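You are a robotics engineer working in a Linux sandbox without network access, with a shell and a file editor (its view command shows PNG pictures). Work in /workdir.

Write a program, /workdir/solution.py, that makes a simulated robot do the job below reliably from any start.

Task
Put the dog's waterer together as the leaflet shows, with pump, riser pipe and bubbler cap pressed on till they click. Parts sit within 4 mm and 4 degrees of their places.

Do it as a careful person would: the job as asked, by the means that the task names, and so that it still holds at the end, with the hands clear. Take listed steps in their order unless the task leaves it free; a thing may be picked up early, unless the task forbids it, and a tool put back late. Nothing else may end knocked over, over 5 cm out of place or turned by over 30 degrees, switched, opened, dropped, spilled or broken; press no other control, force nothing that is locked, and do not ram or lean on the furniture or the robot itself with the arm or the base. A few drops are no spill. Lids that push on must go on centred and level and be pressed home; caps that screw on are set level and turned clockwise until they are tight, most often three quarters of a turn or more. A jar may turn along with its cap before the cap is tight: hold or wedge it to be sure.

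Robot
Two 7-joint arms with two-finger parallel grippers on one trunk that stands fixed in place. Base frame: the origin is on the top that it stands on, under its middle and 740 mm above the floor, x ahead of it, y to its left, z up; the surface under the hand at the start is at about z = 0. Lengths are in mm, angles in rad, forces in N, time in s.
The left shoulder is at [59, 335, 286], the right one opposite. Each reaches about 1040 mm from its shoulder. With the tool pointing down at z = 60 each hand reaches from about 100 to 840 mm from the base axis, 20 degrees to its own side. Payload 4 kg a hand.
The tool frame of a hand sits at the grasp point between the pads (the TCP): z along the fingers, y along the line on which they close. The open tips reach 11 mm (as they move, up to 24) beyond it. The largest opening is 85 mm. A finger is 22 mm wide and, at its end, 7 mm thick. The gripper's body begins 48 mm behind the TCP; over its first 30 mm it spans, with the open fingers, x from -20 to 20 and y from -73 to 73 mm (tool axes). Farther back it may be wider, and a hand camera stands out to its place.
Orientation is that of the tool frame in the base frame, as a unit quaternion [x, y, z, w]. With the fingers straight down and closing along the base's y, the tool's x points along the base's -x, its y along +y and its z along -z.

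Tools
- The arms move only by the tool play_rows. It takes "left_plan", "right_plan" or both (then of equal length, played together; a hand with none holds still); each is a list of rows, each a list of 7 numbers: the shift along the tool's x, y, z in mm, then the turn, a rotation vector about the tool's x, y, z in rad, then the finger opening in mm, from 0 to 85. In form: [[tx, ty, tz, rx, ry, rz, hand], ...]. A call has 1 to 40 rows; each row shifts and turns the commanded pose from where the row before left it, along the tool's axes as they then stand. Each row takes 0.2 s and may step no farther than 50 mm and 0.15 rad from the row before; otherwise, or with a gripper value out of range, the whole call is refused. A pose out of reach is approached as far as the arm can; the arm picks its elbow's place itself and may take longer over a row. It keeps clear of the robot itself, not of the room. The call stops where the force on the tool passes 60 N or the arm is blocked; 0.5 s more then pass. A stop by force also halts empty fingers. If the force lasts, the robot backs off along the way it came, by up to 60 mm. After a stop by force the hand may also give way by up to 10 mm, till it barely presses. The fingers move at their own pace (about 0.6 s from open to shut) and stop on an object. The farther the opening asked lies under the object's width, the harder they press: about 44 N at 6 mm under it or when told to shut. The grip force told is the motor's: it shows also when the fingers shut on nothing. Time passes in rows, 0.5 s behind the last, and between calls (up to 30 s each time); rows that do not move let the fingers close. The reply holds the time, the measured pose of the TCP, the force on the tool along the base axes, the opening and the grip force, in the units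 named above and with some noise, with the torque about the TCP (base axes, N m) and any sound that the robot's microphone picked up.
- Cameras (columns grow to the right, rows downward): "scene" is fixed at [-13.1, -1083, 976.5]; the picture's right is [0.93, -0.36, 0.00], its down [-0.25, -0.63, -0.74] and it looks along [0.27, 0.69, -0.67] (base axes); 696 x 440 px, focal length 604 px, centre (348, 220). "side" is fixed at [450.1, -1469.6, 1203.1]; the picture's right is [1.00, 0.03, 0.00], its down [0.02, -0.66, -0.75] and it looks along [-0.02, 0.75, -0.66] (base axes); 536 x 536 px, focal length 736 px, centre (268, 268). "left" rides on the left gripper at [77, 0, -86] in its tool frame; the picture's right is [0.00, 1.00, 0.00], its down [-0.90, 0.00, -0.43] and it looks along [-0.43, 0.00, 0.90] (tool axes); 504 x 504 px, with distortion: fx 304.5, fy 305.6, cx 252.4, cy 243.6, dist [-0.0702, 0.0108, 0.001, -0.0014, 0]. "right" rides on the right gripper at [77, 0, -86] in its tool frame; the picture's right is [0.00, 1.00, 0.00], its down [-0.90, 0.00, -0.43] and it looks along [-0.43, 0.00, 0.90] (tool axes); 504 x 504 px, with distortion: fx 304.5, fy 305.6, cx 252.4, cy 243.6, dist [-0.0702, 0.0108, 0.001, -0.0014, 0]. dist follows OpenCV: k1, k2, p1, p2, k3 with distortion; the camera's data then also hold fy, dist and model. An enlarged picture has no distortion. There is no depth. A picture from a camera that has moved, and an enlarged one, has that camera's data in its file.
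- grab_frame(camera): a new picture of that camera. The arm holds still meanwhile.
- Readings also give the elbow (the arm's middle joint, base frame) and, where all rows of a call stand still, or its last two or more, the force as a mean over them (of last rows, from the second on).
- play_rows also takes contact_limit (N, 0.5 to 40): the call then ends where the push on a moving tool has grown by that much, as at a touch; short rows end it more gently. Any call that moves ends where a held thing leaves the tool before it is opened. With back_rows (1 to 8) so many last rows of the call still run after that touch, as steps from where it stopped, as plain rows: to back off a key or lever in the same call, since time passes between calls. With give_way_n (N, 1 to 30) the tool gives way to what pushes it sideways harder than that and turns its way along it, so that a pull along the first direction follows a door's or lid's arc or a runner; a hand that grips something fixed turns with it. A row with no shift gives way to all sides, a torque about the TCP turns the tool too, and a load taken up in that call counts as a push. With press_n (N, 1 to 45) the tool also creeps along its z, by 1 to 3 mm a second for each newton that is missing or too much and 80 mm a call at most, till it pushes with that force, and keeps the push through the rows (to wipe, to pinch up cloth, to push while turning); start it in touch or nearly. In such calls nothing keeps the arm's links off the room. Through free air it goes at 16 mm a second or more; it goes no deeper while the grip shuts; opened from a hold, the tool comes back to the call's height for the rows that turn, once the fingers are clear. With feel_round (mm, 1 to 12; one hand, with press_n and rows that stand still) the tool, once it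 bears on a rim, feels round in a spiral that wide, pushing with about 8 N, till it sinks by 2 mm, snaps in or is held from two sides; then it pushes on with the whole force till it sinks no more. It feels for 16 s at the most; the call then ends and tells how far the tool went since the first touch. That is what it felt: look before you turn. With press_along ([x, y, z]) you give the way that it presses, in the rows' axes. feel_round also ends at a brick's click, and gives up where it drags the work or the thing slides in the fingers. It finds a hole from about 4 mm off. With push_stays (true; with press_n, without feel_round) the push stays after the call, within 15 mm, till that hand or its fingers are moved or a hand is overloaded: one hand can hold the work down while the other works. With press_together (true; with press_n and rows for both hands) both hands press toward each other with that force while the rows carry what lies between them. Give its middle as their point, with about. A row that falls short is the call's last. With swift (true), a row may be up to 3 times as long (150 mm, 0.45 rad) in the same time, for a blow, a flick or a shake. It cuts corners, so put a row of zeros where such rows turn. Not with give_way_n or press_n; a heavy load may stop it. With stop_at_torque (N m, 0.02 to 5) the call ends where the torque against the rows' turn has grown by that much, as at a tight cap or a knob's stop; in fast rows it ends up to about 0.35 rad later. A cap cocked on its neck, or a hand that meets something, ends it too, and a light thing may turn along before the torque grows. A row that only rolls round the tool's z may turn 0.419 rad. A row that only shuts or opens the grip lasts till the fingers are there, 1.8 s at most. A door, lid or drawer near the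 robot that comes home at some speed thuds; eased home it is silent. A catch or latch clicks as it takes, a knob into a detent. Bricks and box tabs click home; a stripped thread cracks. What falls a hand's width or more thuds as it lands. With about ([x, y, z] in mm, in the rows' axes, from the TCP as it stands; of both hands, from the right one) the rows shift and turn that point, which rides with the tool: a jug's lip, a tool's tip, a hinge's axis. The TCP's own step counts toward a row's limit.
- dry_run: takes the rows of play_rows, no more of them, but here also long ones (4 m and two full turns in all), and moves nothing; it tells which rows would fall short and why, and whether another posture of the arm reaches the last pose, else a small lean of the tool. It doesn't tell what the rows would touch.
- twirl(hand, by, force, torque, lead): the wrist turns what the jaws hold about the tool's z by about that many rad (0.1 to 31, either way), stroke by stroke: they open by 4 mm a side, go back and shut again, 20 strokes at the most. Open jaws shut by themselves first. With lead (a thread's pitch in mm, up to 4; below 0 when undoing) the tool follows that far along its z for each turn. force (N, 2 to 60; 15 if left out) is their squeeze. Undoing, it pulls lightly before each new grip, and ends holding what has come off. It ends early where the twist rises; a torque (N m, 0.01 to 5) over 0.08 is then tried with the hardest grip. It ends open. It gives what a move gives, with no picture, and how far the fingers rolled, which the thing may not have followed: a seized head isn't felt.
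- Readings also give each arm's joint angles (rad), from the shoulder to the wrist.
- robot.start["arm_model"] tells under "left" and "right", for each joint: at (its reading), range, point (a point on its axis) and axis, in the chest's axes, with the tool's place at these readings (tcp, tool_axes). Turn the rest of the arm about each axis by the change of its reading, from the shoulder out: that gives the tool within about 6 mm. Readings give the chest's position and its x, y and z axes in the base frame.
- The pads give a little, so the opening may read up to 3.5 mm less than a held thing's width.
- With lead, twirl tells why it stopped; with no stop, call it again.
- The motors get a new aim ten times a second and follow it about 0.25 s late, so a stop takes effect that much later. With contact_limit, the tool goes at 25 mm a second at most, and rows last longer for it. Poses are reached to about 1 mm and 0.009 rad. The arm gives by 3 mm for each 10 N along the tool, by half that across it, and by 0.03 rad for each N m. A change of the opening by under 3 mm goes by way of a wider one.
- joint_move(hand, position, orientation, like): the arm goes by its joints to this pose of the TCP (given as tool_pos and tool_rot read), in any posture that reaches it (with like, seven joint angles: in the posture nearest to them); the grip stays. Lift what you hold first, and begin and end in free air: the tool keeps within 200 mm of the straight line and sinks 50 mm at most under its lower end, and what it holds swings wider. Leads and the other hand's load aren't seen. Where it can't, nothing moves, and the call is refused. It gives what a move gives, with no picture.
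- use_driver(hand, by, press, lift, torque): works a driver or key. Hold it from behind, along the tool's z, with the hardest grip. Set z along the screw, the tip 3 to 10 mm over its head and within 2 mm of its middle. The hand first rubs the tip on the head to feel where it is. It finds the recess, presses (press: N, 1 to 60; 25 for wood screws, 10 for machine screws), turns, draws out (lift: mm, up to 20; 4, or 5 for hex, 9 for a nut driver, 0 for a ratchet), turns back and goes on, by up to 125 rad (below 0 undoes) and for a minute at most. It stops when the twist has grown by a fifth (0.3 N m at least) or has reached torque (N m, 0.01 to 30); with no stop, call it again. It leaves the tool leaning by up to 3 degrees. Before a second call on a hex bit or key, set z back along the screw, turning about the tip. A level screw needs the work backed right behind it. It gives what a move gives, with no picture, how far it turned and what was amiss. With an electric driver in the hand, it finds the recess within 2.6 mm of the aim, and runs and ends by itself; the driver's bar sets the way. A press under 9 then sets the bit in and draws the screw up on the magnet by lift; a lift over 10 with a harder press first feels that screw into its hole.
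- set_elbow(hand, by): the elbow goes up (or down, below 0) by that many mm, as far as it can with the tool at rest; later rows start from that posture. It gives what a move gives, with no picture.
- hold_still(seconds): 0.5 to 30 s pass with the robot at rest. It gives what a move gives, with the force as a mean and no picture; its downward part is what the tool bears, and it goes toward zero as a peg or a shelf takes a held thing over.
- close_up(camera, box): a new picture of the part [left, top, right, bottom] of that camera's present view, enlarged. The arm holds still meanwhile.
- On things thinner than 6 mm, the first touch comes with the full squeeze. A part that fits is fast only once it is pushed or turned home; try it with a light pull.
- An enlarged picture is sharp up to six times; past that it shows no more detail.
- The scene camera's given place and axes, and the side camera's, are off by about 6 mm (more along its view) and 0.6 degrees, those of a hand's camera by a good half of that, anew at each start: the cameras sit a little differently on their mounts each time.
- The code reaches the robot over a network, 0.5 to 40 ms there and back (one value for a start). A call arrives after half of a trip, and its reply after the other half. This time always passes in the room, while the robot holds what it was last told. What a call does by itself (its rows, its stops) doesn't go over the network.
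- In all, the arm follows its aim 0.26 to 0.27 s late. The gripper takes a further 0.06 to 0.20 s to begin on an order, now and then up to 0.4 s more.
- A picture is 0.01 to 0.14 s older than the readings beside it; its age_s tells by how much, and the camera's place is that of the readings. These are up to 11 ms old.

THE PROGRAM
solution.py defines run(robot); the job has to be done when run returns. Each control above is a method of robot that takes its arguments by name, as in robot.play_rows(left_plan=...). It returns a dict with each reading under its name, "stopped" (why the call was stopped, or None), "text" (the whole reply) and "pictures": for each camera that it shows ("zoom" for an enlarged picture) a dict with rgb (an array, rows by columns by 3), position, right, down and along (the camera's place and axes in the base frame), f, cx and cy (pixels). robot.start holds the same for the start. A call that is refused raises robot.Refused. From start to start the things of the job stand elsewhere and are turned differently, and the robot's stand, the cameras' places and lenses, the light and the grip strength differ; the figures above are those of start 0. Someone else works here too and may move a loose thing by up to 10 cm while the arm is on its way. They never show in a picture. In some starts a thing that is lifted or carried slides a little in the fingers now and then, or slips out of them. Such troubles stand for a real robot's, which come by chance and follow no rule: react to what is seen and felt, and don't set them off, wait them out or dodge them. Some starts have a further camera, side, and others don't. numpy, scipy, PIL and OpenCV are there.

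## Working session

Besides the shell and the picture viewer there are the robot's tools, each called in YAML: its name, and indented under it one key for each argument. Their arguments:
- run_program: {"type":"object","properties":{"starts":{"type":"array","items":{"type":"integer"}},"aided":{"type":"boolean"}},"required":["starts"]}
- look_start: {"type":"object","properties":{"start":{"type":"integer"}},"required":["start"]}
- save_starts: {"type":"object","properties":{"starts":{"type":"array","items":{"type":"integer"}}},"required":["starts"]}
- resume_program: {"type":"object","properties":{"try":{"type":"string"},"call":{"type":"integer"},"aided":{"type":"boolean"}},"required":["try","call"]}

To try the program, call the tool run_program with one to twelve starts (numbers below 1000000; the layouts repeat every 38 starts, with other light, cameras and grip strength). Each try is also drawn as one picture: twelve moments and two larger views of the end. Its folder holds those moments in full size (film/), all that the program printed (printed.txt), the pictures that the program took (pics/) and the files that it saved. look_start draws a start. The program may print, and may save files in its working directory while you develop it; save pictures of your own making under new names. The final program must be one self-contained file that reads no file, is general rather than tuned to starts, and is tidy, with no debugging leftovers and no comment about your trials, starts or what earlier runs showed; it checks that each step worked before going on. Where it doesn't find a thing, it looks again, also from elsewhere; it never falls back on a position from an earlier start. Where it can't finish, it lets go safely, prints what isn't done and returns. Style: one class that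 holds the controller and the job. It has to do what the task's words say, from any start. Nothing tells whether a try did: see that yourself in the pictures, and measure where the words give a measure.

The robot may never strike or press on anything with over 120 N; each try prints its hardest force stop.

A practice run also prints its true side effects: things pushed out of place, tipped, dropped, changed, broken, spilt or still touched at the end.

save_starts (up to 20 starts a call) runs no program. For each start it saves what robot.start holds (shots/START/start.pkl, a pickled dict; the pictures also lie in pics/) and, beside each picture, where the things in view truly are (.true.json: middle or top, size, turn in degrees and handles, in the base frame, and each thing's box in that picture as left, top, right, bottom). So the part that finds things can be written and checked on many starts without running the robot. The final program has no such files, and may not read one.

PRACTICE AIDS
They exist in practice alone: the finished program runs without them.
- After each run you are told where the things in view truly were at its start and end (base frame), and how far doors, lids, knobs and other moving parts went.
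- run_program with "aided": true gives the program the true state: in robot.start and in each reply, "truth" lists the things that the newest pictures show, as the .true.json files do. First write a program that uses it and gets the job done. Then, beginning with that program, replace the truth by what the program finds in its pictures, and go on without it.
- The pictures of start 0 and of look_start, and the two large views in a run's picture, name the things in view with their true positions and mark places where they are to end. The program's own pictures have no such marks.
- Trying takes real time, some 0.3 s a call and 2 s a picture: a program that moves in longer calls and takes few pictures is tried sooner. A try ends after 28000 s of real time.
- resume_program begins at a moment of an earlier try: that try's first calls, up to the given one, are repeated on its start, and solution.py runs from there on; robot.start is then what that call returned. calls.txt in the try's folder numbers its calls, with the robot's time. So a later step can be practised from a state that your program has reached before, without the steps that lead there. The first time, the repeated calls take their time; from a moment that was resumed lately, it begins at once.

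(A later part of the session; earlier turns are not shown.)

View /workdir/v/a.png

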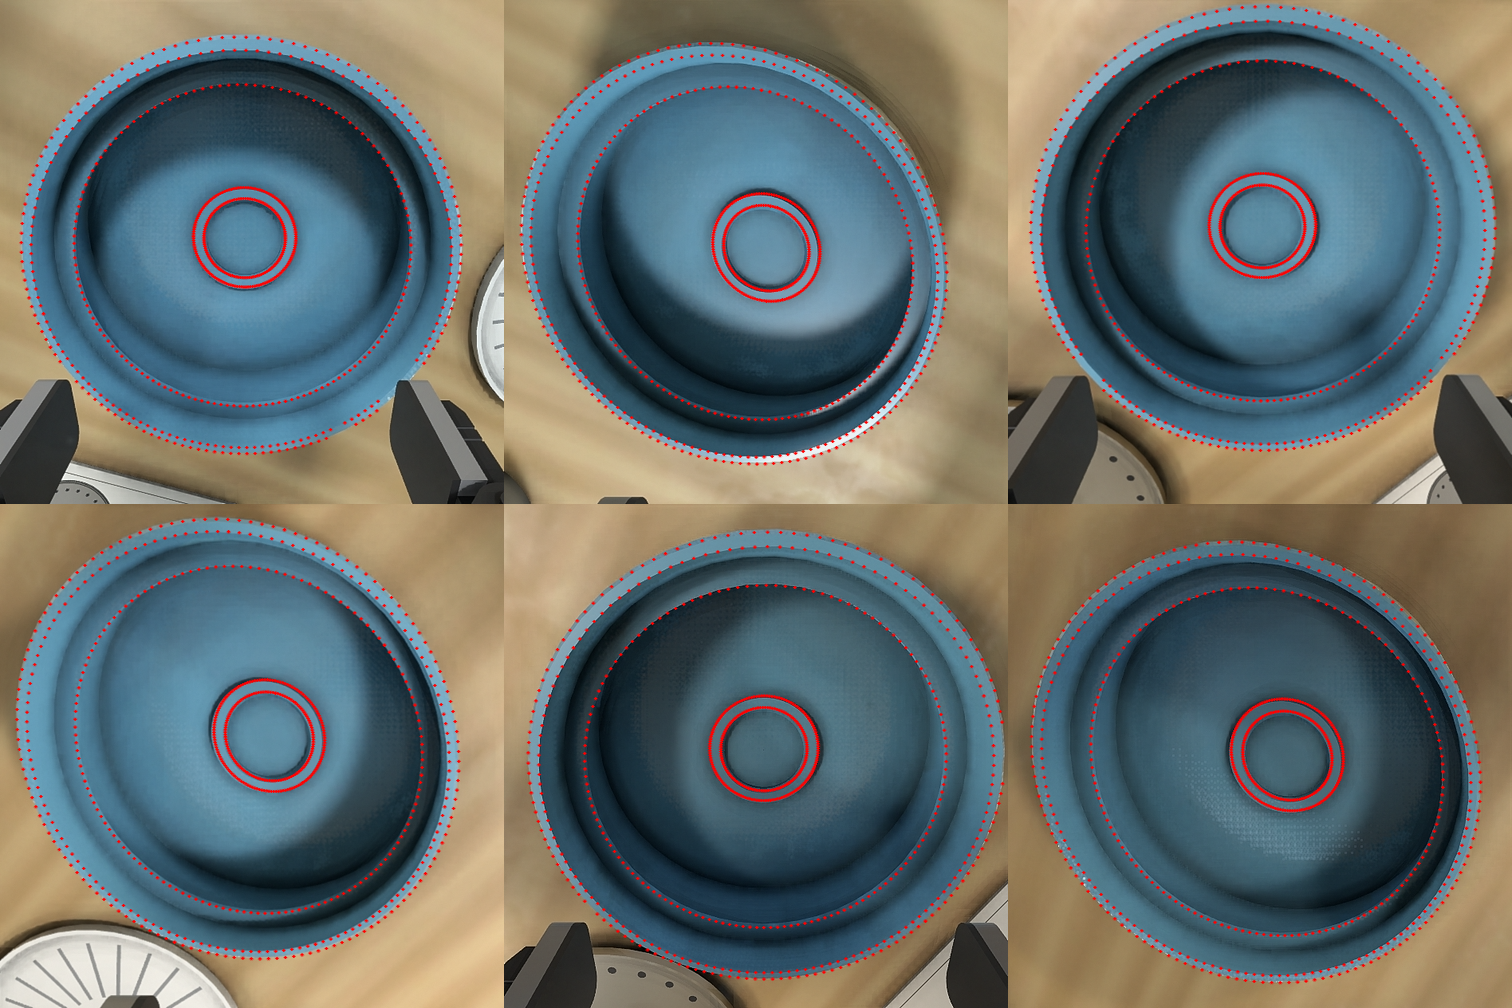

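```bash
cd /workdir && ls && wc -l src/*.py *.py && cat src/00_head.py src/10_arm.py
```

```text
dev_collect.py
fitshape.py
geo.py
lib.py
mont.py
off.py
pics
probe1.py
probe2.py
probe3.py
probe4.py
runs
shots
solution.py
src
start0
summ.py
summ.txt
t1.py
truth.py
v
v1.py
   77 src/00_head.py
  166 src/10_arm.py
   77 src/20_move.py
  241 src/30_see.py
   45 dev_collect.py
   67 fitshape.py
   30 geo.py
   81 lib.py
   13 mont.py
   23 off.py
   18 probe1.py
   21 probe2.py
   37 probe3.py
   31 probe4.py
  377 solution.py
    8 summ.py
   15 t1.py
    7 truth.py
   16 v1.py
 1350 total
"""Puts the dog's waterer together: pump, foam ring, riser pipe, tray, filter, dish, bubbler cap.

Every part is a body of revolution. Parts are found by colour in the hand cameras' pictures and
measured by fitting their outlines to enlarged pictures. Lengths are in mm, angles in rad.
"""
import itertools

import cv2
import numpy as np
from scipy.optimize import least_squares
from scipy.spatial.transform import Rotation

UP = np.array([0.0, 0.0, 1.0])
SIDE = {"left": 1.0, "right": -1.0}
OTHER = {"left": "right", "right": "left"}
ORDER = ("pump", "ring", "pipe", "tray", "filter", "dish", "cap")

# profile: half section as (radius, height); rims: circles and walls: cylinders that show as edges;
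# width, tips: diameter gripped and height of the fingertips; entry, seat: height of the part's
# foot where it meets its mate and where it rests; clicks: whether it snaps on.
PARTS = {
    "basin": dict(
        profile=[(0, 0), (95.5, 0), (95.5, 80), (91.4, 80), (89, 59), (80.3, 59), (80.3, 4), (29.5, 4),
                 (29.5, 9), (23.5, 9), (21.7, 7), (21.7, 4), (0, 4)],
        rims=[(95.5, 80), (91.4, 80), (80.3, 59), (29.5, 9), (23.5, 9)], walls=[], seat=0.0),
    "pump": dict(
        profile=[(0, 0), (21, 0), (21, 27), (19, 30), (4.8, 30), (4.8, 40), (3.6, 42), (0, 42)],
        rims=[(21, 27), (19, 30), (4.8, 40), (3.6, 42), (21, 1)], walls=[(21, 2, 26), (4.8, 31, 39)],
        width=42.0, tips=10.0, entry=9.0, seat=4.0, clicks=True),
    "ring": dict(
        profile=[(21.8, 0), (29, 0), (29, 24), (21.8, 24)],
        rims=[(29, 24), (21.8, 24), (29, 0)], walls=[(29, 1, 23)],
        width=58.0, tips=6.0, entry=34.0, seat=9.0, clicks=False),
    "pipe": dict(
        profile=[(4.6, 0), (12, 0), (12, 13), (7, 13), (7, 73.5), (5.8, 76), (4.6, 76)],
        rims=[(12, 0), (12, 13), (4.6, 76)], walls=[(12, 1, 12), (7, 15, 73)],
        width=14.0, tips=42.0, entry=46.0, seat=34.0, clicks=True),
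    "tray": dict(
        profile=[(8.7, 0), (87, 0), (87, 9), (84, 9), (84, 3), (14, 3), (14, 17.5), (12.5, 20), (8.7, 20)],
        rims=[(87, 9), (84, 9), (8.7, 20), (14, 17.5)], walls=[],
        width=28.0, tips=5.5, entry=110.0, seat=59.0, clicks=False),
    "filter": dict(
        profile=[(14.8, 0), (78, 0), (78, 7), (20, 7), (20, 18), (14.8, 18)],
        rims=[(78, 7), (74, 7), (20, 18), (14.8, 18)], walls=[],
        width=40.0, tips=8.5, entry=79.0, seat=62.0, clicks=False),
    "dish": dict(
        profile=[(8.8, 0), (96, 0), (96, 11), (93, 11), (93, 4), (16, 6), (16, 24), (8.8, 24)],
        rims=[(95.5, 11), (16, 24), (8.8, 24)], walls=[],
        width=32.0, tips=9.0, entry=110.0, seat=78.0, clicks=False),
    "cap": dict(
        profile=[(0, 0), (14, 0), (14, 13), (23, 13), (23, 20.5), (4, 25.8), (0, 25.8)],
        rims=[(23, 20.5), (23, 13), (4, 26), (14, 0)], walls=[],
        width=46.0, tips=6.0, entry=110.0, seat=100.0, clicks=True),
}
for _part in PARTS.values():
    _part["radius"], _part["height"] = np.max(_part["profile"], axis=0)

LEAFLET = (420.0, 193.0, 265.0)     # width, depth and height of the leaning sheet
WRIST = 309.5                       # from the grasp point back to the wrist's centre
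HOVER = 105.0                       # fingertips' height while a part is looked at


class Assembler:
    """Controller for both arms, and the job."""

    def __init__(self, robot):
        self.robot = robot
        self.state = robot.start
        self.arms = {hand: self.read_arm(hand) for hand in SIDE}
        self.opening = {hand: 85.0 for hand in SIDE}
        self.mount = {hand: np.zeros(6) for hand in SIDE}
        self.place = {}
        self.leaflet = None
        self.done = []
        self.held = None
        self.sections = {}

    # ------------------------------------------------------------------ arm geometry

    def read_arm(self, hand):
        """The arm's joint axes and tool pose in the base frame."""
        model = self.robot.start["arm_model"][hand]
        chest = np.array(self.robot.start["chest position"])
        axes = np.array(model["axis"])
        return dict(at=np.array(model["at"]), range=np.array(model["range"]),
                    points=np.array(model["point"]) + chest, tcp=np.array(model["tcp"]) + chest,
                    axes=axes / np.linalg.norm(axes, axis=1, keepdims=True),
                    tool=Rotation.from_matrix(np.array(model["tool_axes"]).T).as_matrix())

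    @staticmethod
    def turn(vector):
        return cv2.Rodrigues(np.asarray(vector, float))[0]

    @staticmethod
    def turn_of(matrix):
        return Rotation.from_matrix(matrix).as_rotvec()

    @staticmethod
    def wrap(angle):
        return (angle + np.pi) % (2 * np.pi) - np.pi

    def attitude(self, heading, lean=0.0):
        """Tool pointing down, camera towards heading; a positive lean tips the wrist that way too."""
        return self.turn(UP * heading) @ self.turn([0, lean, 0]) @ np.diag([1.0, -1.0, -1.0])

    @staticmethod
    def heading_of(axes):
        return np.arctan2(axes[0, 1], -axes[1, 1])

    def shoulder(self, hand):
        points = self.arms[hand]["points"]
        return np.array([points[0, 0], points[0, 1], points[1, 2]])

    def bearing(self, hand, point):
        away = point[:2] - self.shoulder(hand)[:2]
        return np.arctan2(away[1], away[0])

    def forward(self, hand, joints):
        """Tool position and axes, and the joints' points and axes."""
        arm = self.arms[hand]
        axes, shift, points, lines = np.eye(3), np.zeros(3), [], []
        for point, axis, angle in zip(arm["points"], arm["axes"], joints - arm["at"]):
            points.append(axes @ point + shift)
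            lines.append(axes @ axis)
            step = self.turn(axis * angle)
            shift = shift + axes @ (point - step @ point)
            axes = axes @ step
        return axes @ arm["tcp"] + shift, axes @ arm["tool"], np.array(points), np.array(lines)

    def posture(self, hand, position, axes):
        """Joint angles that reach the pose with the elbow on top, or None."""
        arm = self.arms[hand]
        swing = arm["axes"][0, 2] * self.bearing(hand, position - WRIST * axes[:, 2])
        joints = np.array([swing, 0.3, 0.0, 1.8, 0.0, 1.0, 0.0])
        _, tool, _, lines = self.forward(hand, joints)
        joints[6] = np.arctan2(np.cross(tool[:, 1], axes[:, 1]) @ lines[6], tool[:, 1] @ axes[:, 1])
        for _ in range(25):
            tcp, tool, points, lines = self.forward(hand, joints)
            error = np.r_[position - tcp, 300 * self.turn_of(axes @ tool.T)]
            if np.linalg.norm(error) < 0.5:
                room = np.minimum(joints - arm["range"][:, 0], arm["range"][:, 1] - joints)
                return joints if (room > [0.1, 0.1, 0.1, 0.015, 0.1, 0.05, 0.3]).all() else None
            jacobian = np.c_[np.cross(lines, tcp - points), 300 * lines].T
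            jacobian[:, 2] = 0
            step = jacobian.T @ np.linalg.solve(jacobian @ jacobian.T + 100 * np.eye(6), error)
            joints += np.clip(step, -0.4, 0.4)
        return None

    def within_reach(self, hand, position, axes):
        wrist = position - WRIST * axes[:, 2]
        roll = self.wrap(self.heading_of(axes) - self.bearing(hand, wrist))
        return 250 < np.linalg.norm(wrist - self.shoulder(hand)) < 715 and abs(roll) < 2.6

    @staticmethod
    def tip_reach(opening):
        """How far the fingertips stand out beyond the grasp point."""
        return float(np.interp(opening, [0, 14, 28, 42, 58, 72, 85], [24.2, 24.2, 23.7, 22.3, 19.2, 15.4, 11]))

    def hand_balls(self, opening):
        """The hand as balls (x, y, z, radius) in the tool frame."""
        tip, half = self.tip_reach(opening), opening / 2
        balls = [(0, 0, -72, 24), (0, 0, -105, 40), (0, 0, -150, 42), (0, 0, -200, 40), (0, 0, -255, 45),
                 (0, 0, -WRIST, 50), (82, 0, -96, 21), (55, 0, -105, 15), (-40, 0, -100, 22)]
        for side in (-1, 1):
            balls += [(x, side * (half + 4), tip - z, 6) for x in (-5.5, 5.5) for z in (6, 18, 30)]
            balls += [(0, side * (half + 13), tip - 50, 18), (0, side * 54, -62, 19), (0, side * 54, -85, 17),
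                      (0, side * 26, -66, 21), (57, side * 25, -145, 24)]
        return np.array(balls, float)

    def part_balls(self, name):
        """A held part as balls in the tool frame."""
        part, (foot, axis) = PARTS[name], self.held["pose"]
        frame = self.frame_of(axis)
        if part["radius"] > 50:
            angles = np.linspace(0, 2 * np.pi, 24, endpoint=False)
            centres, radius = self.circle(part["radius"] - 8, 6, angles), 9.0
        else:
            radius = part["radius"]
            centres = np.outer(np.linspace(min(radius, 12), part["height"] - min(radius, 12), 4), UP)
        return np.c_[foot + centres @ frame.T, np.full(len(centres), radius)]

    # ------------------------------------------------------------------ room

    def clearance(self, centres, radii, ignore=()):
        """The least gap between some balls and all that stands around."""
        x, y, z = centres.T
        posts = [(*self.shoulder(hand)[:2], 50, 345) for hand in SIDE] + [(-10, 0, 85, 110)]
        far, left = 640.0, 430.0
        for name, (foot, axis) in self.place.items():
            radius, height = PARTS[name]["radius"], PARTS[name]["height"]
            middle = foot + axis * height / 2
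            far, left = max(far, middle[0] + radius + 45), max(left, middle[1] + radius + 10)
            if axis[2] < 0.9:
                radius = height = np.hypot(radius, height / 2)
                height += middle[2]
            else:
                height += foot[2]
            if name not in ignore:
                posts.append((middle[0], middle[1], radius, height))
        px, py, pr, ph = np.array(posts).T[:, :, None]
        aside, above = np.hypot(x - px, y - py) - pr, z - ph
        gaps = list(np.where((aside > 0) & (above > 0), np.hypot(aside, above), np.maximum(aside, above)))
        if self.leaflet is not None:
            width, depth, height = LEAFLET
            back, across, _ = ((centres - [*self.leaflet[:2], 0]) @ self.turn(UP * self.leaflet[2])).T
            front = (z * depth - back * height) / np.hypot(depth, height)
            gaps.append(np.max([front, -back, np.abs(across) - width / 2, z - height], axis=0) - 5)
            far = max(far, self.leaflet[0] + depth + 25)
        shelf = np.maximum(np.maximum(far - 170 - x, 655 - z), y + 150)
        gaps += [far - x, left - y, shelf]
        return float((np.min(gaps, axis=0) - radii).min())

    def pose_clearance(self, poses, balls, ignore=()):
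        centres = np.concatenate([position + balls[:, :3] @ axes.T for position, axes in poses])
        return self.clearance(centres, np.tile(balls[:, 3], len(poses)), ignore)

    def swing_clearance(self, hand, begin, end):
        """The hand's least gap while the joints go evenly from one posture to another."""
        poses = [self.forward(hand, begin + share * (end - begin))[:2] for share in np.linspace(0, 1, 25)]
        return self.pose_clearance(poses, self.hand_balls(self.opening[hand]))

    def choose_pose(self, hands, pose_for, leans, balls, ignore, like=None):
        """The reachable heading and lean with the most room and the least lean.

        pose_for(axes) gives the grasp point; the pose is tried there and up to a hand's width above.
        """
        options = []
        for hand, lean, heading in itertools.product(hands, leans, np.radians(np.arange(0, 360, 10))):
            axes = self.attitude(heading, lean)
            position = pose_for(axes)
            if not self.within_reach(hand, position, axes):
                continue
            gap = self.pose_clearance([(position + rise * UP, axes) for rise in (0, 30, 65, 100)], balls, ignore)
            roll = self.wrap(heading - self.bearing(hand, position - WRIST * axes[:, 2]))
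            wanted = 1.6 * SIDE[hand] if like is None else like
            cost = (100 * abs(lean) + 2 * abs(roll - wanted) + 0.5 * max(0, 25 - gap) + 6 * max(0, 7 - gap)
                    + 40 * hands.index(hand))
            options.append((cost, gap, hand, position, axes, lean))
        for _, gap, hand, position, axes, lean in sorted(options, key=lambda option: option[0])[:60]:
            if gap > 0 and self.posture(hand, position, axes) is not None:
                return dict(hand=hand, position=position, axes=axes, lean=lean, gap=gap)
        return None
```

```bash
cd /workdir && cat src/20_move.py src/30_see.py
```

```text
    # ------------------------------------------------------------------ motion

    def pose(self, hand):
        return (np.array(self.state[hand + "_tool_pos"], float),
                Rotation.from_quat(self.state[hand + "_tool_rot"]).as_matrix())

    def joints(self, hand):
        return np.array(self.state[hand + "_joint angles"], float)

    def play(self, hand, rows, **options):
        """Plays rows of six numbers at the present opening; returns why it stopped, or None."""
        rows = [[*map(float, row), float(self.opening[hand])] for row in rows]
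        for first in range(0, len(rows), 40):
            self.state = self.robot.play_rows(**{hand + "_plan": rows[first:first + 40]}, **options)
            if self.state["stopped"]:
                return self.state["stopped"]
        return None

    def rows_through(self, hand, poses):
        rows, (position, axes) = [], self.pose(hand)
        for next_position, next_axes in poses:
            rows.append(np.r_[(next_position - position) @ axes, self.turn_of(axes.T @ next_axes)])
            position, axes = next_position, next_axes
        return rows

    def line(self, begin, end, step):
        """Poses from begin (left out) to end, at most step apart."""
        shift, turn = end[0] - begin[0], self.turn_of(begin[1].T @ end[1])
        count = int(max(np.linalg.norm(shift) / step, np.linalg.norm(turn) / 0.12)) + 1
        return [(begin[0] + share * shift, begin[1] @ self.turn(share * turn))
                for share in np.arange(1, count + 1) / count]

    def glide(self, hand, position, axes=None, step=30.0, rest=0, **options):
        """Moves the tool in a straight line; returns why it stopped, or None."""
        begin = self.pose(hand)
        poses = self.line(begin, (position, begin[1] if axes is None else axes), step)
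        return self.play(hand, self.rows_through(hand, poses) + [np.zeros(6)] * rest, **options)

    def settle(self, hand, position, axes, within=0.4):
        """Corrects what the joints' friction leaves of the way to a pose."""
        for _ in range(6):
            now, now_axes = self.pose(hand)
            error, twist = position - now, self.turn_of(now_axes.T @ axes)
            if np.hypot(*error[:2]) < within and abs(error[2]) < 2 * within and np.linalg.norm(twist) < 0.009:
                break
            stopped = self.glide(hand, now + 0.8 * error, now_axes @ self.turn(0.7 * twist))
            if stopped:
                return stopped
        return None

    def set_fingers(self, hand, opening):
        self.opening[hand] = opening
        self.play(hand, [np.zeros(6)] * 2)

    def swing(self, hand, position, axes):
        """Takes the empty hand through free air to a pose, with the elbow on top."""
        goal = self.posture(hand, position, axes)
        if goal is None:
            raise RuntimeError(f"the {hand} hand cannot reach {np.round(position)}")
        stops = [(position, axes)]
        direct = self.swing_clearance(hand, self.joints(hand), goal)
        ends = min(self.swing_clearance(hand, joints, joints) for joints in (self.joints(hand), goal))
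        if direct < min(20, ends - 3):
            halfway = (self.joints(hand) + goal) / 2
            halfway[1:6] = 0.05, 0.0, 1.75, 0.0, np.pi - 1.8
            stops.insert(0, self.forward(hand, halfway)[:2])
        for position, axes in stops:
            like = self.posture(hand, position, axes)
            try:
                self.state = self.robot.joint_move(
                    hand=hand, position=position.tolist(), orientation=Rotation.from_matrix(axes).as_quat().tolist(),
                    like=(goal if like is None else like).tolist())
            except self.robot.Refused as refusal:
                raise RuntimeError(f"the {hand} arm has no way to {np.round(position)}: {refusal}") from None
            if self.state["stopped"]:
                raise RuntimeError(f"the {hand} arm was stopped: {self.state['stopped']}")

    # ------------------------------------------------------------------ pictures

    def view_of(self, picture, hand=None):
        """A picture with its camera's data and, for a hand's camera, the state of that hand."""
        view = dict(rgb=np.asarray(picture["rgb"]), hand=hand, eye=np.array(picture["position"], float),
                    axes=np.array([picture[key] for key in ("right", "down", "along")], float).T,
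                    focal=np.array([picture["f"], picture.get("fy", picture["f"])], float),
                    centre=np.array([picture["cx"], picture["cy"]], float), dist=picture.get("dist"))
        if hand:
            view.update(tool=self.pose(hand), opening=self.state[hand + "_opening"])
        return view

    def look(self, camera):
        picture = self.robot.grab_frame(camera=camera)["pictures"][camera]
        return self.view_of(picture, camera if camera in SIDE else None)

    def look_closer(self, view, point, radius):
        """An enlarged picture of what lies round a point, from the camera that took view."""
        size = np.array(view["rgb"].shape[1::-1])
        half = int(np.clip(1.15 * radius * self.scale(view, point), size.min() / 12, size.min() / 2))
        corner = np.clip(self.project(view, point).astype(int) - half, 0, size - 2 * half)
        box = [*corner.tolist(), *(corner + 2 * half).tolist()]
        return self.view_of(self.robot.close_up(camera=view["hand"], box=box)["pictures"]["zoom"], view["hand"])

    def camera(self, view, mount=None):
        """The camera's place and axes, corrected for how it sits on its mount."""
        if not view["hand"]:
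            return view["eye"], view["axes"]
        mount = self.mount[view["hand"]] if mount is None else mount
        return view["eye"] + view["axes"] @ mount[:3], view["axes"] @ self.turn(mount[3:])

    def project(self, view, points, mount=None):
        eye, axes = self.camera(view, mount)
        local = (points - eye) @ axes
        depth = np.maximum(local[..., 2], 1e-3)
        x, y = np.clip(local[..., 0] / depth, -3, 3), np.clip(local[..., 1] / depth, -3, 3)
        x = np.where(local[..., 2] > 1, x, 3)
        if view["dist"] is not None:
            k1, k2, p1, p2, k3 = view["dist"]
            r2 = x * x + y * y
            gain = 1 + r2 * (k1 + r2 * (k2 + r2 * k3))
            x, y = (x * gain + 2 * p1 * x * y + p2 * (r2 + 2 * x * x),
                    y * gain + 2 * p2 * x * y + p1 * (r2 + 2 * y * y))
        return np.stack([x, y], axis=-1) * view["focal"] + view["centre"]

    def scale(self, view, point):
        """Pixels to the millimetre at a point."""
        eye, axes = self.camera(view)
        return view["focal"][0] / max((point - eye) @ axes[:, 2], 20.0)

    def in_sight(self, view, points, margin=1.0):
        """Which points lie within the picture and not behind the hand's own fingers."""
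        pixels = self.project(view, points)
        seen = ((pixels > 4) & (pixels < np.array(view["rgb"].shape[1::-1]) - 5)).all(axis=-1)
        if not view["hand"]:
            return seen
        position, axes = view["tool"]
        tip, half = self.tip_reach(view["opening"]), view["opening"] / 2
        eye = (self.camera(view)[0] - position) @ axes
        rays = (points - position) @ axes - eye
        rays[np.abs(rays) < 1e-9] = 1e-9
        boxes = [((-20, -75, -120), (20, 75, -46))]
        for side in (-1, 1):
            boxes += [((-11, side * half, tip - 40), (11, side * (half + 8), tip)),
                      ((-14, side * (half + 6), tip - 40), (14, side * (half + 15), tip - 12)),
                      ((-20, side * min(half, 22), -48), (20, side * 73, tip - 36))]
        for box in boxes:
            first = (np.min(box, axis=0) - margin - eye) / rays
            second = (np.max(box, axis=0) + margin - eye) / rays
            enter, leave = np.minimum(first, second).max(axis=-1), np.maximum(first, second).min(axis=-1)
            seen &= ~((enter < leave) & (enter < 1) & (leave > 0))
        return seen

    # ------------------------------------------------------------------ fitting outlines

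    @staticmethod
    def circle(radius, height, angles):
        return np.c_[radius * np.cos(angles), radius * np.sin(angles), np.full(len(angles), float(height))]

    @staticmethod
    def frame_of(axis):
        """Axes of a frame whose z is the given one."""
        first = np.cross([0.0, 1.0, 0.0] if abs(axis[1]) < 0.9 else [1.0, 0.0, 0.0], axis)
        first /= np.linalg.norm(first)
        return np.c_[first, np.cross(axis, first), axis]

    def hidden_by(self, name, pose, points, eye):
        """Which points the body of a part hides from the eye."""
        if name not in self.sections:
            section = np.zeros((440, 420), np.uint8)
            profile = np.array([(r or -3, z + 1) for r, z in PARTS[name]["profile"]])
            cv2.fillPoly(section, [np.round((profile * 4 - 0.5) * 16).astype(np.int32)], 1, shift=4)
            self.sections[name] = cv2.erode(section, np.ones((3, 3), np.uint8)) > 0
        frame = self.frame_of(pose[1])
        rays = (eye - points) / np.linalg.norm(eye - points, axis=1, keepdims=True)
        steps = np.r_[np.arange(0.8, 12, 0.8), np.arange(12, 170, 2.0)]
        path = ((points - pose[0]) @ frame)[:, None] + (rays @ frame)[:, None] * steps[:, None]
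        columns = (4 * np.hypot(path[..., 0], path[..., 1])).astype(int).clip(0, 419)
        return self.sections[name][(4 * (path[..., 2] + 1)).astype(int).clip(0, 439), columns].any(axis=1)

    def outline(self, name, pose, view, among=()):
        """Points on a part's visible edges, and the edges' normals in the picture."""
        frame, eye = self.frame_of(pose[1]), self.camera(view)[0]
        points, along = [], []
        for radius, height in PARTS[name]["rims"]:
            angles = np.linspace(0, 2 * np.pi, int(np.clip(5 * radius, 30, 140)), endpoint=False)
            points.append(self.circle(radius, height, angles))
            along.append(self.circle(1, 0, angles + np.pi / 2))
        x, y, _ = (eye - pose[0]) @ frame
        for radius, low, high in PARTS[name]["walls"]:
            if np.hypot(x, y) > 1.2 * radius:
                angles = np.arctan2(y, x) + np.array([-1, 1]) * np.arccos(radius / np.hypot(x, y))
                for height in np.arange(low, high, 2.0):
                    points.append(self.circle(radius, height, angles))
                    along.append([UP, UP])
        points, along = pose[0] + np.concatenate(points) @ frame.T, np.concatenate(along) @ frame.T
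        keep = self.in_sight(view, points)
        for body, body_pose in ((name, pose), *among):
            keep &= ~self.hidden_by(body, body_pose, points, eye)
        points, along = points[keep], along[keep]
        tangents = self.project(view, points + 0.1 * along) - self.project(view, points)
        return points, tangents[:, ::-1] * [1, -1] / (np.linalg.norm(tangents, axis=1, keepdims=True) + 1e-9)

    @staticmethod
    def tones(view, blur):
        """The picture, smoothed, with its dark tones spread out."""
        if blur not in view:
            view[blur] = cv2.GaussianBlur(16 * np.sqrt(view["rgb"].astype(np.float32) + 4), (0, 0), blur)
        return view[blur]

    def find_edges(self, view, pixels, normals, reach):
        """The strongest edge within reach pixels along each normal, and a weight for it."""
        steps = np.arange(-reach - 1.5, reach + 1.6, 0.5)
        grid = (pixels[:, None] + normals[:, None] * steps[:, None]).astype(np.float32)
        tones = cv2.remap(self.tones(view, 1.0), grid[..., 0], grid[..., 1], cv2.INTER_LINEAR,
                          borderMode=cv2.BORDER_REPLICATE)
        slope = np.linalg.norm(tones[:, 4:] - tones[:, :-4], axis=2)
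        before, middle, after = slope[:, :-2], slope[:, 1:-1], slope[:, 2:]
        peaks = np.where((middle >= before) & (middle > after), middle, 0)
        best = (np.arange(len(pixels)), (np.sqrt(peaks) * (1 - 0.5 * (steps[3:-3] / reach) ** 2)).argmax(axis=1))
        bend = np.minimum(before[best] - 2 * middle[best] + after[best], -1e-6)
        offset = steps[3:-3][best[1]] + np.clip(0.25 * (before[best] - after[best]) / bend, -0.25, 0.25)
        return pixels + normals * offset[:, None], np.clip((peaks[best] - 2.5) / 6, 0, 1)

    def best_shift(self, view, points, normals, move, spread):
        """Tries a grid of changes of pose and gives the one that lays most points on edges."""
        pixels = self.project(view, points)
        free = np.flatnonzero(spread)
        slopes = np.array([self.project(view, move(points, 0.01 * spread * np.eye(6)[k])) - pixels for k in free]) * 100
        travel = np.abs((slopes * normals).sum(axis=2)).mean(axis=1)
        step = max(1.0, (np.prod(np.maximum(2 * travel, 1)) / 6000) ** (1 / len(free)), travel.max() / 35)
        grid = np.array(list(itertools.product(*(np.linspace(-1, 1, 2 * int(t / step) + 1) * (t >= step)
                                                 for t in travel))))
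        blur = round(1.1 * step, 1)
        tones = self.tones(view, blur)
        gx, gy = (blur * cv2.Scharr(tones, -1, *order, scale=1 / 16) for order in ((1, 0), (0, 1)))
        tensor = np.dstack([(gx * gx).sum(axis=2), (gx * gy).sum(axis=2), (gy * gy).sum(axis=2)])
        pick = slice(None, None, 1 + len(points) // 260)
        spots = (pixels[pick] + np.tensordot(grid, slopes[:, pick], 1)).astype(np.float32)
        xx, xy, yy = np.moveaxis(cv2.remap(tensor, spots[..., 0], spots[..., 1], cv2.INTER_LINEAR), 2, 0)
        nx, ny = normals[pick].T
        across = np.maximum(nx * nx * xx + 2 * nx * ny * xy + ny * ny * yy, 0)
        strength = np.sqrt(across) - 1.5 * np.sqrt(np.maximum(xx + yy - across, 0))
        score = (strength / (np.abs(strength) + 20)).clip(0).mean(axis=1) * (1 - 0.03 * (grid ** 2).sum(axis=1))
        change = np.zeros(6)
        change[free] = grid[score.argmax()] * spread[free]
        return change

    def fit(self, name, views, pose, spread, axes=None, pivot=None, among=()):
        """Lays a part's outline on pictures of it; gives its pose and the share of the outline found.

        spread tells how far the part may be from pose: along the three axes, and about them at pivot.
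        """
        spread, axes = np.array(spread, float), np.eye(3) if axes is None else axes
        pivot = pose[0] if pivot is None else pivot
        free = np.flatnonzero(spread)

        def move(points, change):
            return pivot + (points - pivot) @ self.turn(axes @ change[3:]).T + axes @ change[:3]

        def moved(change):
            return move(pose[0], change), self.turn(axes @ change[3:]) @ pose[1]

        points, normals = self.outline(name, pose, views[0], among)
        if len(points) < 20:
            return pose, 0.0
        change = self.best_shift(views[0], points, normals, move, spread)
        for reach in (1.5, 1.0, 0.6, 0.5, 0.4):
            slopes, misses, weights, limits = [], [], [], []
            for view in views:
                points, normals = self.outline(name, moved(change), view, among)
                if not len(points):
                    continue
                pixels, scale = self.project(view, points), self.scale(view, points.mean(axis=0))
                found, weight = self.find_edges(view, pixels, normals, max(2.5, round(reach * scale)))
                rest = pivot + (points - pivot - axes @ change[:3]) @ self.turn(axes @ change[3:])
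                nudged = [self.project(view, move(rest, change + 0.01 * spread * np.eye(6)[k])) for k in free]
                slopes.append(100 * ((np.array(nudged) - pixels) * normals).sum(axis=2).T / scale)
                misses.append(((found - pixels) * normals).sum(axis=1) / scale)
                weights.append(weight)
                limits.append(np.full(len(points), max(0.3, 0.9 / scale)))
            if not slopes:
                return pose, 0.0
            slope, miss, weight, limit = map(np.concatenate, (slopes, misses, weights, limits))
            step = np.zeros(len(free))
            for _ in range(6):
                trust = weight / (limit ** 2 * (1 + ((miss - slope @ step) / (1.5 * reach * limit)) ** 2))
                step = np.linalg.solve(slope.T @ (slope * trust[:, None]) + 10 * np.eye(len(free)),
                                       slope.T @ (trust * miss) - 10 * change[free] / spread[free])
            change[free] += step * spread[free]
        return moved(change), float(np.mean((np.abs(miss - slope @ step) < limit) & (weight > 0.15)))

    def solve_mount(self, hand, views):
        """Finds how a hand's camera sits from pictures of the basin; gives the share of its outline found."""
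        foot, sightings = self.place["basin"][0], []
        self.mount[hand] = np.zeros(6)
        for view in views:
            pose, _ = self.fit("basin", [view], (foot, UP), (14, 14, 8, 0, 0, 0))
            sightings.append(self.fit("basin", [view], pose, (2, 2, 3, 0.02, 0.02, 0))[0])
        units = np.array([4, 4, 4, 0.007, 0.007, 0.007, 10, 10])
        guess = np.zeros(8)
        for reach in (0.8, 0.8, 0.6):
            edges = []
            for view, pose in zip(views, sightings):
                points, normals = self.outline("basin", pose, view)
                scale = self.scale(view, pose[0] + 40 * UP)
                found, weight = self.find_edges(view, self.project(view, points), normals, max(2.5, reach * scale))
                edges.append((view, (points - pose[0]) @ self.frame_of(pose[1]), found, normals, weight, scale))

            def misses(values):
                mount, middle = (values * units)[:6], foot + np.r_[(values * units)[6:], 0]
                return np.concatenate([((self.project(view, middle + local, mount) - found) * normals).sum(axis=1)
                                       * weight / scale for view, local, found, normals, weight, scale in edges]
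                                      + [0.3 * values])

            guess = least_squares(misses, least_squares(misses, guess).x, loss="cauchy", f_scale=0.15).x
            self.mount[hand] = (guess * units)[:6]
            sightings = [(foot + np.r_[(guess * units)[6:], 0], UP)] * len(views)
        self.place["basin"] = sightings[0]
        return min(self.fit("basin", [view], sightings[0], (0.01, 0.01, 0, 0, 0, 0))[1] for view in views)
```

```bash
cd /workdir && cat dev_collect.py off.py t1.py truth.py; nproc; free -g
```

```text
import time, pickle
NAMES={'waterer basin':'basin','waterer pump':'pump','riser pipe':'pipe','foam ring':'ring','filter tray':'tray','carbon filter':'filter','drinking dish':'dish','bubbler cap':'cap'}
def run(robot):
    a=Assembler(robot); np.set_printoptions(precision=2,suppress=True,linewidth=200); t0=time.time()
    for t in robot.start['truth']:
        if t['name'] in NAMES: a.place[NAMES[t['name']]]=(np.array([*t['centre'][:2],0.]),UP)
        else:
            th=np.radians(t['yaw']+90); a.leaflet=np.array([t['centre'][0]-96.5*np.cos(th),t['centre'][1]-96.5*np.sin(th),th])
    out={}
    def proj(c,P):
        P=P-c['position']; z=P@c['along']; x=P@c['right']/z; y=P@c['down']/z; r2=x*x+y*y; g=1-.0702*r2+.0108*r2*r2
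        return c['f']*x*g+c['cx'],c['f']*y*g+c['cy'],z
    def shot(h,name,target=None,half=None):
        a.play(h,[np.zeros(6)])
        c=robot.grab_frame(camera=h)['pictures'][h]; out[name]=dict(c,hand=h,pose=a.pose(h),opening=a.opening[h])
        if target is not None:
            u,v,z=proj(c,target); w=min(250,max(42,304.5*half/z)); u=np.clip(u,w,504-w); v=np.clip(v,w,504-w)
            out[name+'_z']=dict(robot.close_up(camera=h,box=[int(u-w),int(v-w),int(u-w)+int(2*w),int(v-w)+int(2*w)])['pictures']['zoom'],hand=h,pose=a.pose(h),opening=a.opening[h])
        print(name,'sim',a.state['time_s'],'real',round(time.time()-t0),a.joints(h))
    V=lambda *v:np.array(v,float)
    try:
        for h in ('left','right'):
            p,R=a.pose(h); a.glide(h,V(min(p[0],430),p[1],320))
        a.swing('left',V(370,210,320),a.attitude(-np.pi/2)); shot('left','L1')
        a.swing('right',V(370,-220,320),a.attitude(-np.pi/2)); shot('right','R2')
        a.swing('right',V(380,-340,320),a.attitude(np.pi/2)); shot('right','R1')
        b=a.place['basin'][0]
        for h in ('left','right'):
            s=SIDE[h]; az=a.bearing(h,b)
            for k,(roll,z,side) in enumerate(((-1.55,180,0),(1.6,180,0),(1.6,280,70),(1.6,280,-70))):
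                R=a.attitude(az+s*roll); p=b+z*UP+side*R[:,1]
                if k<2: a.swing(h,p,R)
                else: a.glide(h,p,R)
                shot(h,f'cal_{h}{k}',b+40*UP,120)
            for n in (('tray','filter') if h=='left' else ('pump','ring','pipe','dish','cap')):
                P=PARTS[n]; f=a.place[n][0]; op=min(85,P['width']+16)
                g=a.choose_pose([h],lambda R:f+UP*(P['tips']+11*abs(R[2,0]))-a.tip_reach(P['width'])*R[:,2],np.radians(np.arange(-32,33,4)),a.hand_balls(op),[n])
                if g is None: print('no grasp',n); continue
                print(n,np.degrees(g['lean']),np.degrees(a.heading_of(g['axes'])),g['gap'])
                a.swing(h,g['position']+UP*(HOVER+(30 if n=='pipe' else 0)-P['tips']),g['axes'])
                shot(h,n,f+UP*P['height']/2,45 if n=='pipe' else 38)
            a.swing(h,V(360,270,300) if h=='left' else V(380,-420,300),a.attitude(s*np.pi/2)); shot(h,'park_'+h)
    finally:
        pickle.dump(out,open('data.pkl','wb'))
import glob, pickle, numpy as np, cv2, time
from truth import load
np.set_printoptions(precision=2,suppress=True,linewidth=220)
exec(''.join(open(f).read() for f in sorted(glob.glob('/workdir/src/*.py'))))
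NAMES={'waterer basin':'basin','waterer pump':'pump','riser pipe':'pipe','foam ring':'ring','filter tray':'tray','carbon filter':'filter','drinking dish':'dish','bubbler cap':'cap'}
class Fake:
    def __init__(s,st): s.start=st
def setup(s,run=None):
    st,T=load(s%38); a=Assembler(Fake(st)); tr={NAMES[n]:np.array([*t['centre'][:2],0.]) for n,t in T.items() if n in NAMES}
    t=T['dog waterer leaflet']; th=np.radians(t['yaw']+90); tr['leaflet']=np.array([t['centre'][0]-96.5*np.cos(th),t['centre'][1]-96.5*np.sin(th),th])
    V={}
    if run:
        for n,p in pickle.load(open(f'/workdir/runs/{run}_start{s}/data.pkl','rb')).items():
            v=a.view_of(p); v.update(hand=p['hand'],tool=p['pose'],opening=p['opening']); V[n]=v
    return a,tr,V
def overlay(a,name,pose,view,among=(),im=None,col=(0,0,255)):
    im=view['rgb'][:,:,::-1].copy() if im is None else im
    for u in a.project(view,a.outline(name,pose,view,among)[0]): cv2.circle(im,(int(round(u[0]*16)),int(round(u[1]*16))),16,col,-1,cv2.LINE_AA,4)
    return im
def sheet(ims,cols=3,size=504,out='/workdir/v/a.png'):
    ims=[cv2.resize(i,(size,size),interpolation=cv2.INTER_AREA) for i in ims]
    while len(ims)%cols: ims.append(ims[0]*0)
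    cv2.imwrite(out,np.vstack([np.hstack(ims[i:i+cols]) for i in range(0,len(ims),cols)]))
from off import *
ims=[]
for s in (0,9,18,30):
    a,tr,V=setup(s,'009')
    for h in SIDE:
        a.place['basin']=(tr['basin']+[3,-2,0],UP); t=time.time()
        vs=[V[f'cal_{h}{k}_z'] for k in range(4)]
        q=a.solve_mount(h,vs); print(s,h,'q',round(q,2),a.mount[h]*[1,1,1,1e3,1e3,1e3],a.place['basin'][0]-tr['basin'],round(time.time()-t,1))
        if s==9: ims+=[overlay(a,'basin',a.place['basin'],vs[k]) for k in (0,2)]
        if s==18 and h=='right': ims+=[overlay(a,'basin',a.place['basin'],vs[k]) for k in (0,2)]
    for n in ORDER:
        if n in V:
            t=time.time(); p,q=a.fit(n,[V[n+'_z']],(tr[n]+[2,-2,0],UP),(5,5,0,0,0,0)); p2,q2=a.fit(n,[V[n+'_z']],p,(1,1,3,0,0,0)); p3,q3=a.fit(n,[V[n]],(tr[n]+[5,-4,0],UP),(10,10,0,0,0,0))
            print('   ',n,p[0]-tr[n],round(q,2),p2[0]-tr[n],round(q2,2),'wide',p3[0]-tr[n],round(q3,2),round(time.time()-t,1))
sheet(ims)
import pickle, json, glob, numpy as np
def load(s):
    st=pickle.load(open(f'/workdir/shots/{s}/start.pkl','rb'))
    T={}
    for f in glob.glob(f'/workdir/shots/{s}/pics/*.true.json'):
        for t in json.load(open(f))['things']: T[t['name']]=t
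    return st,T
2
               total        used        free      shared  buff/cache   available
Mem:               3           0           3           0           0           3
Swap:              0           0           0
```

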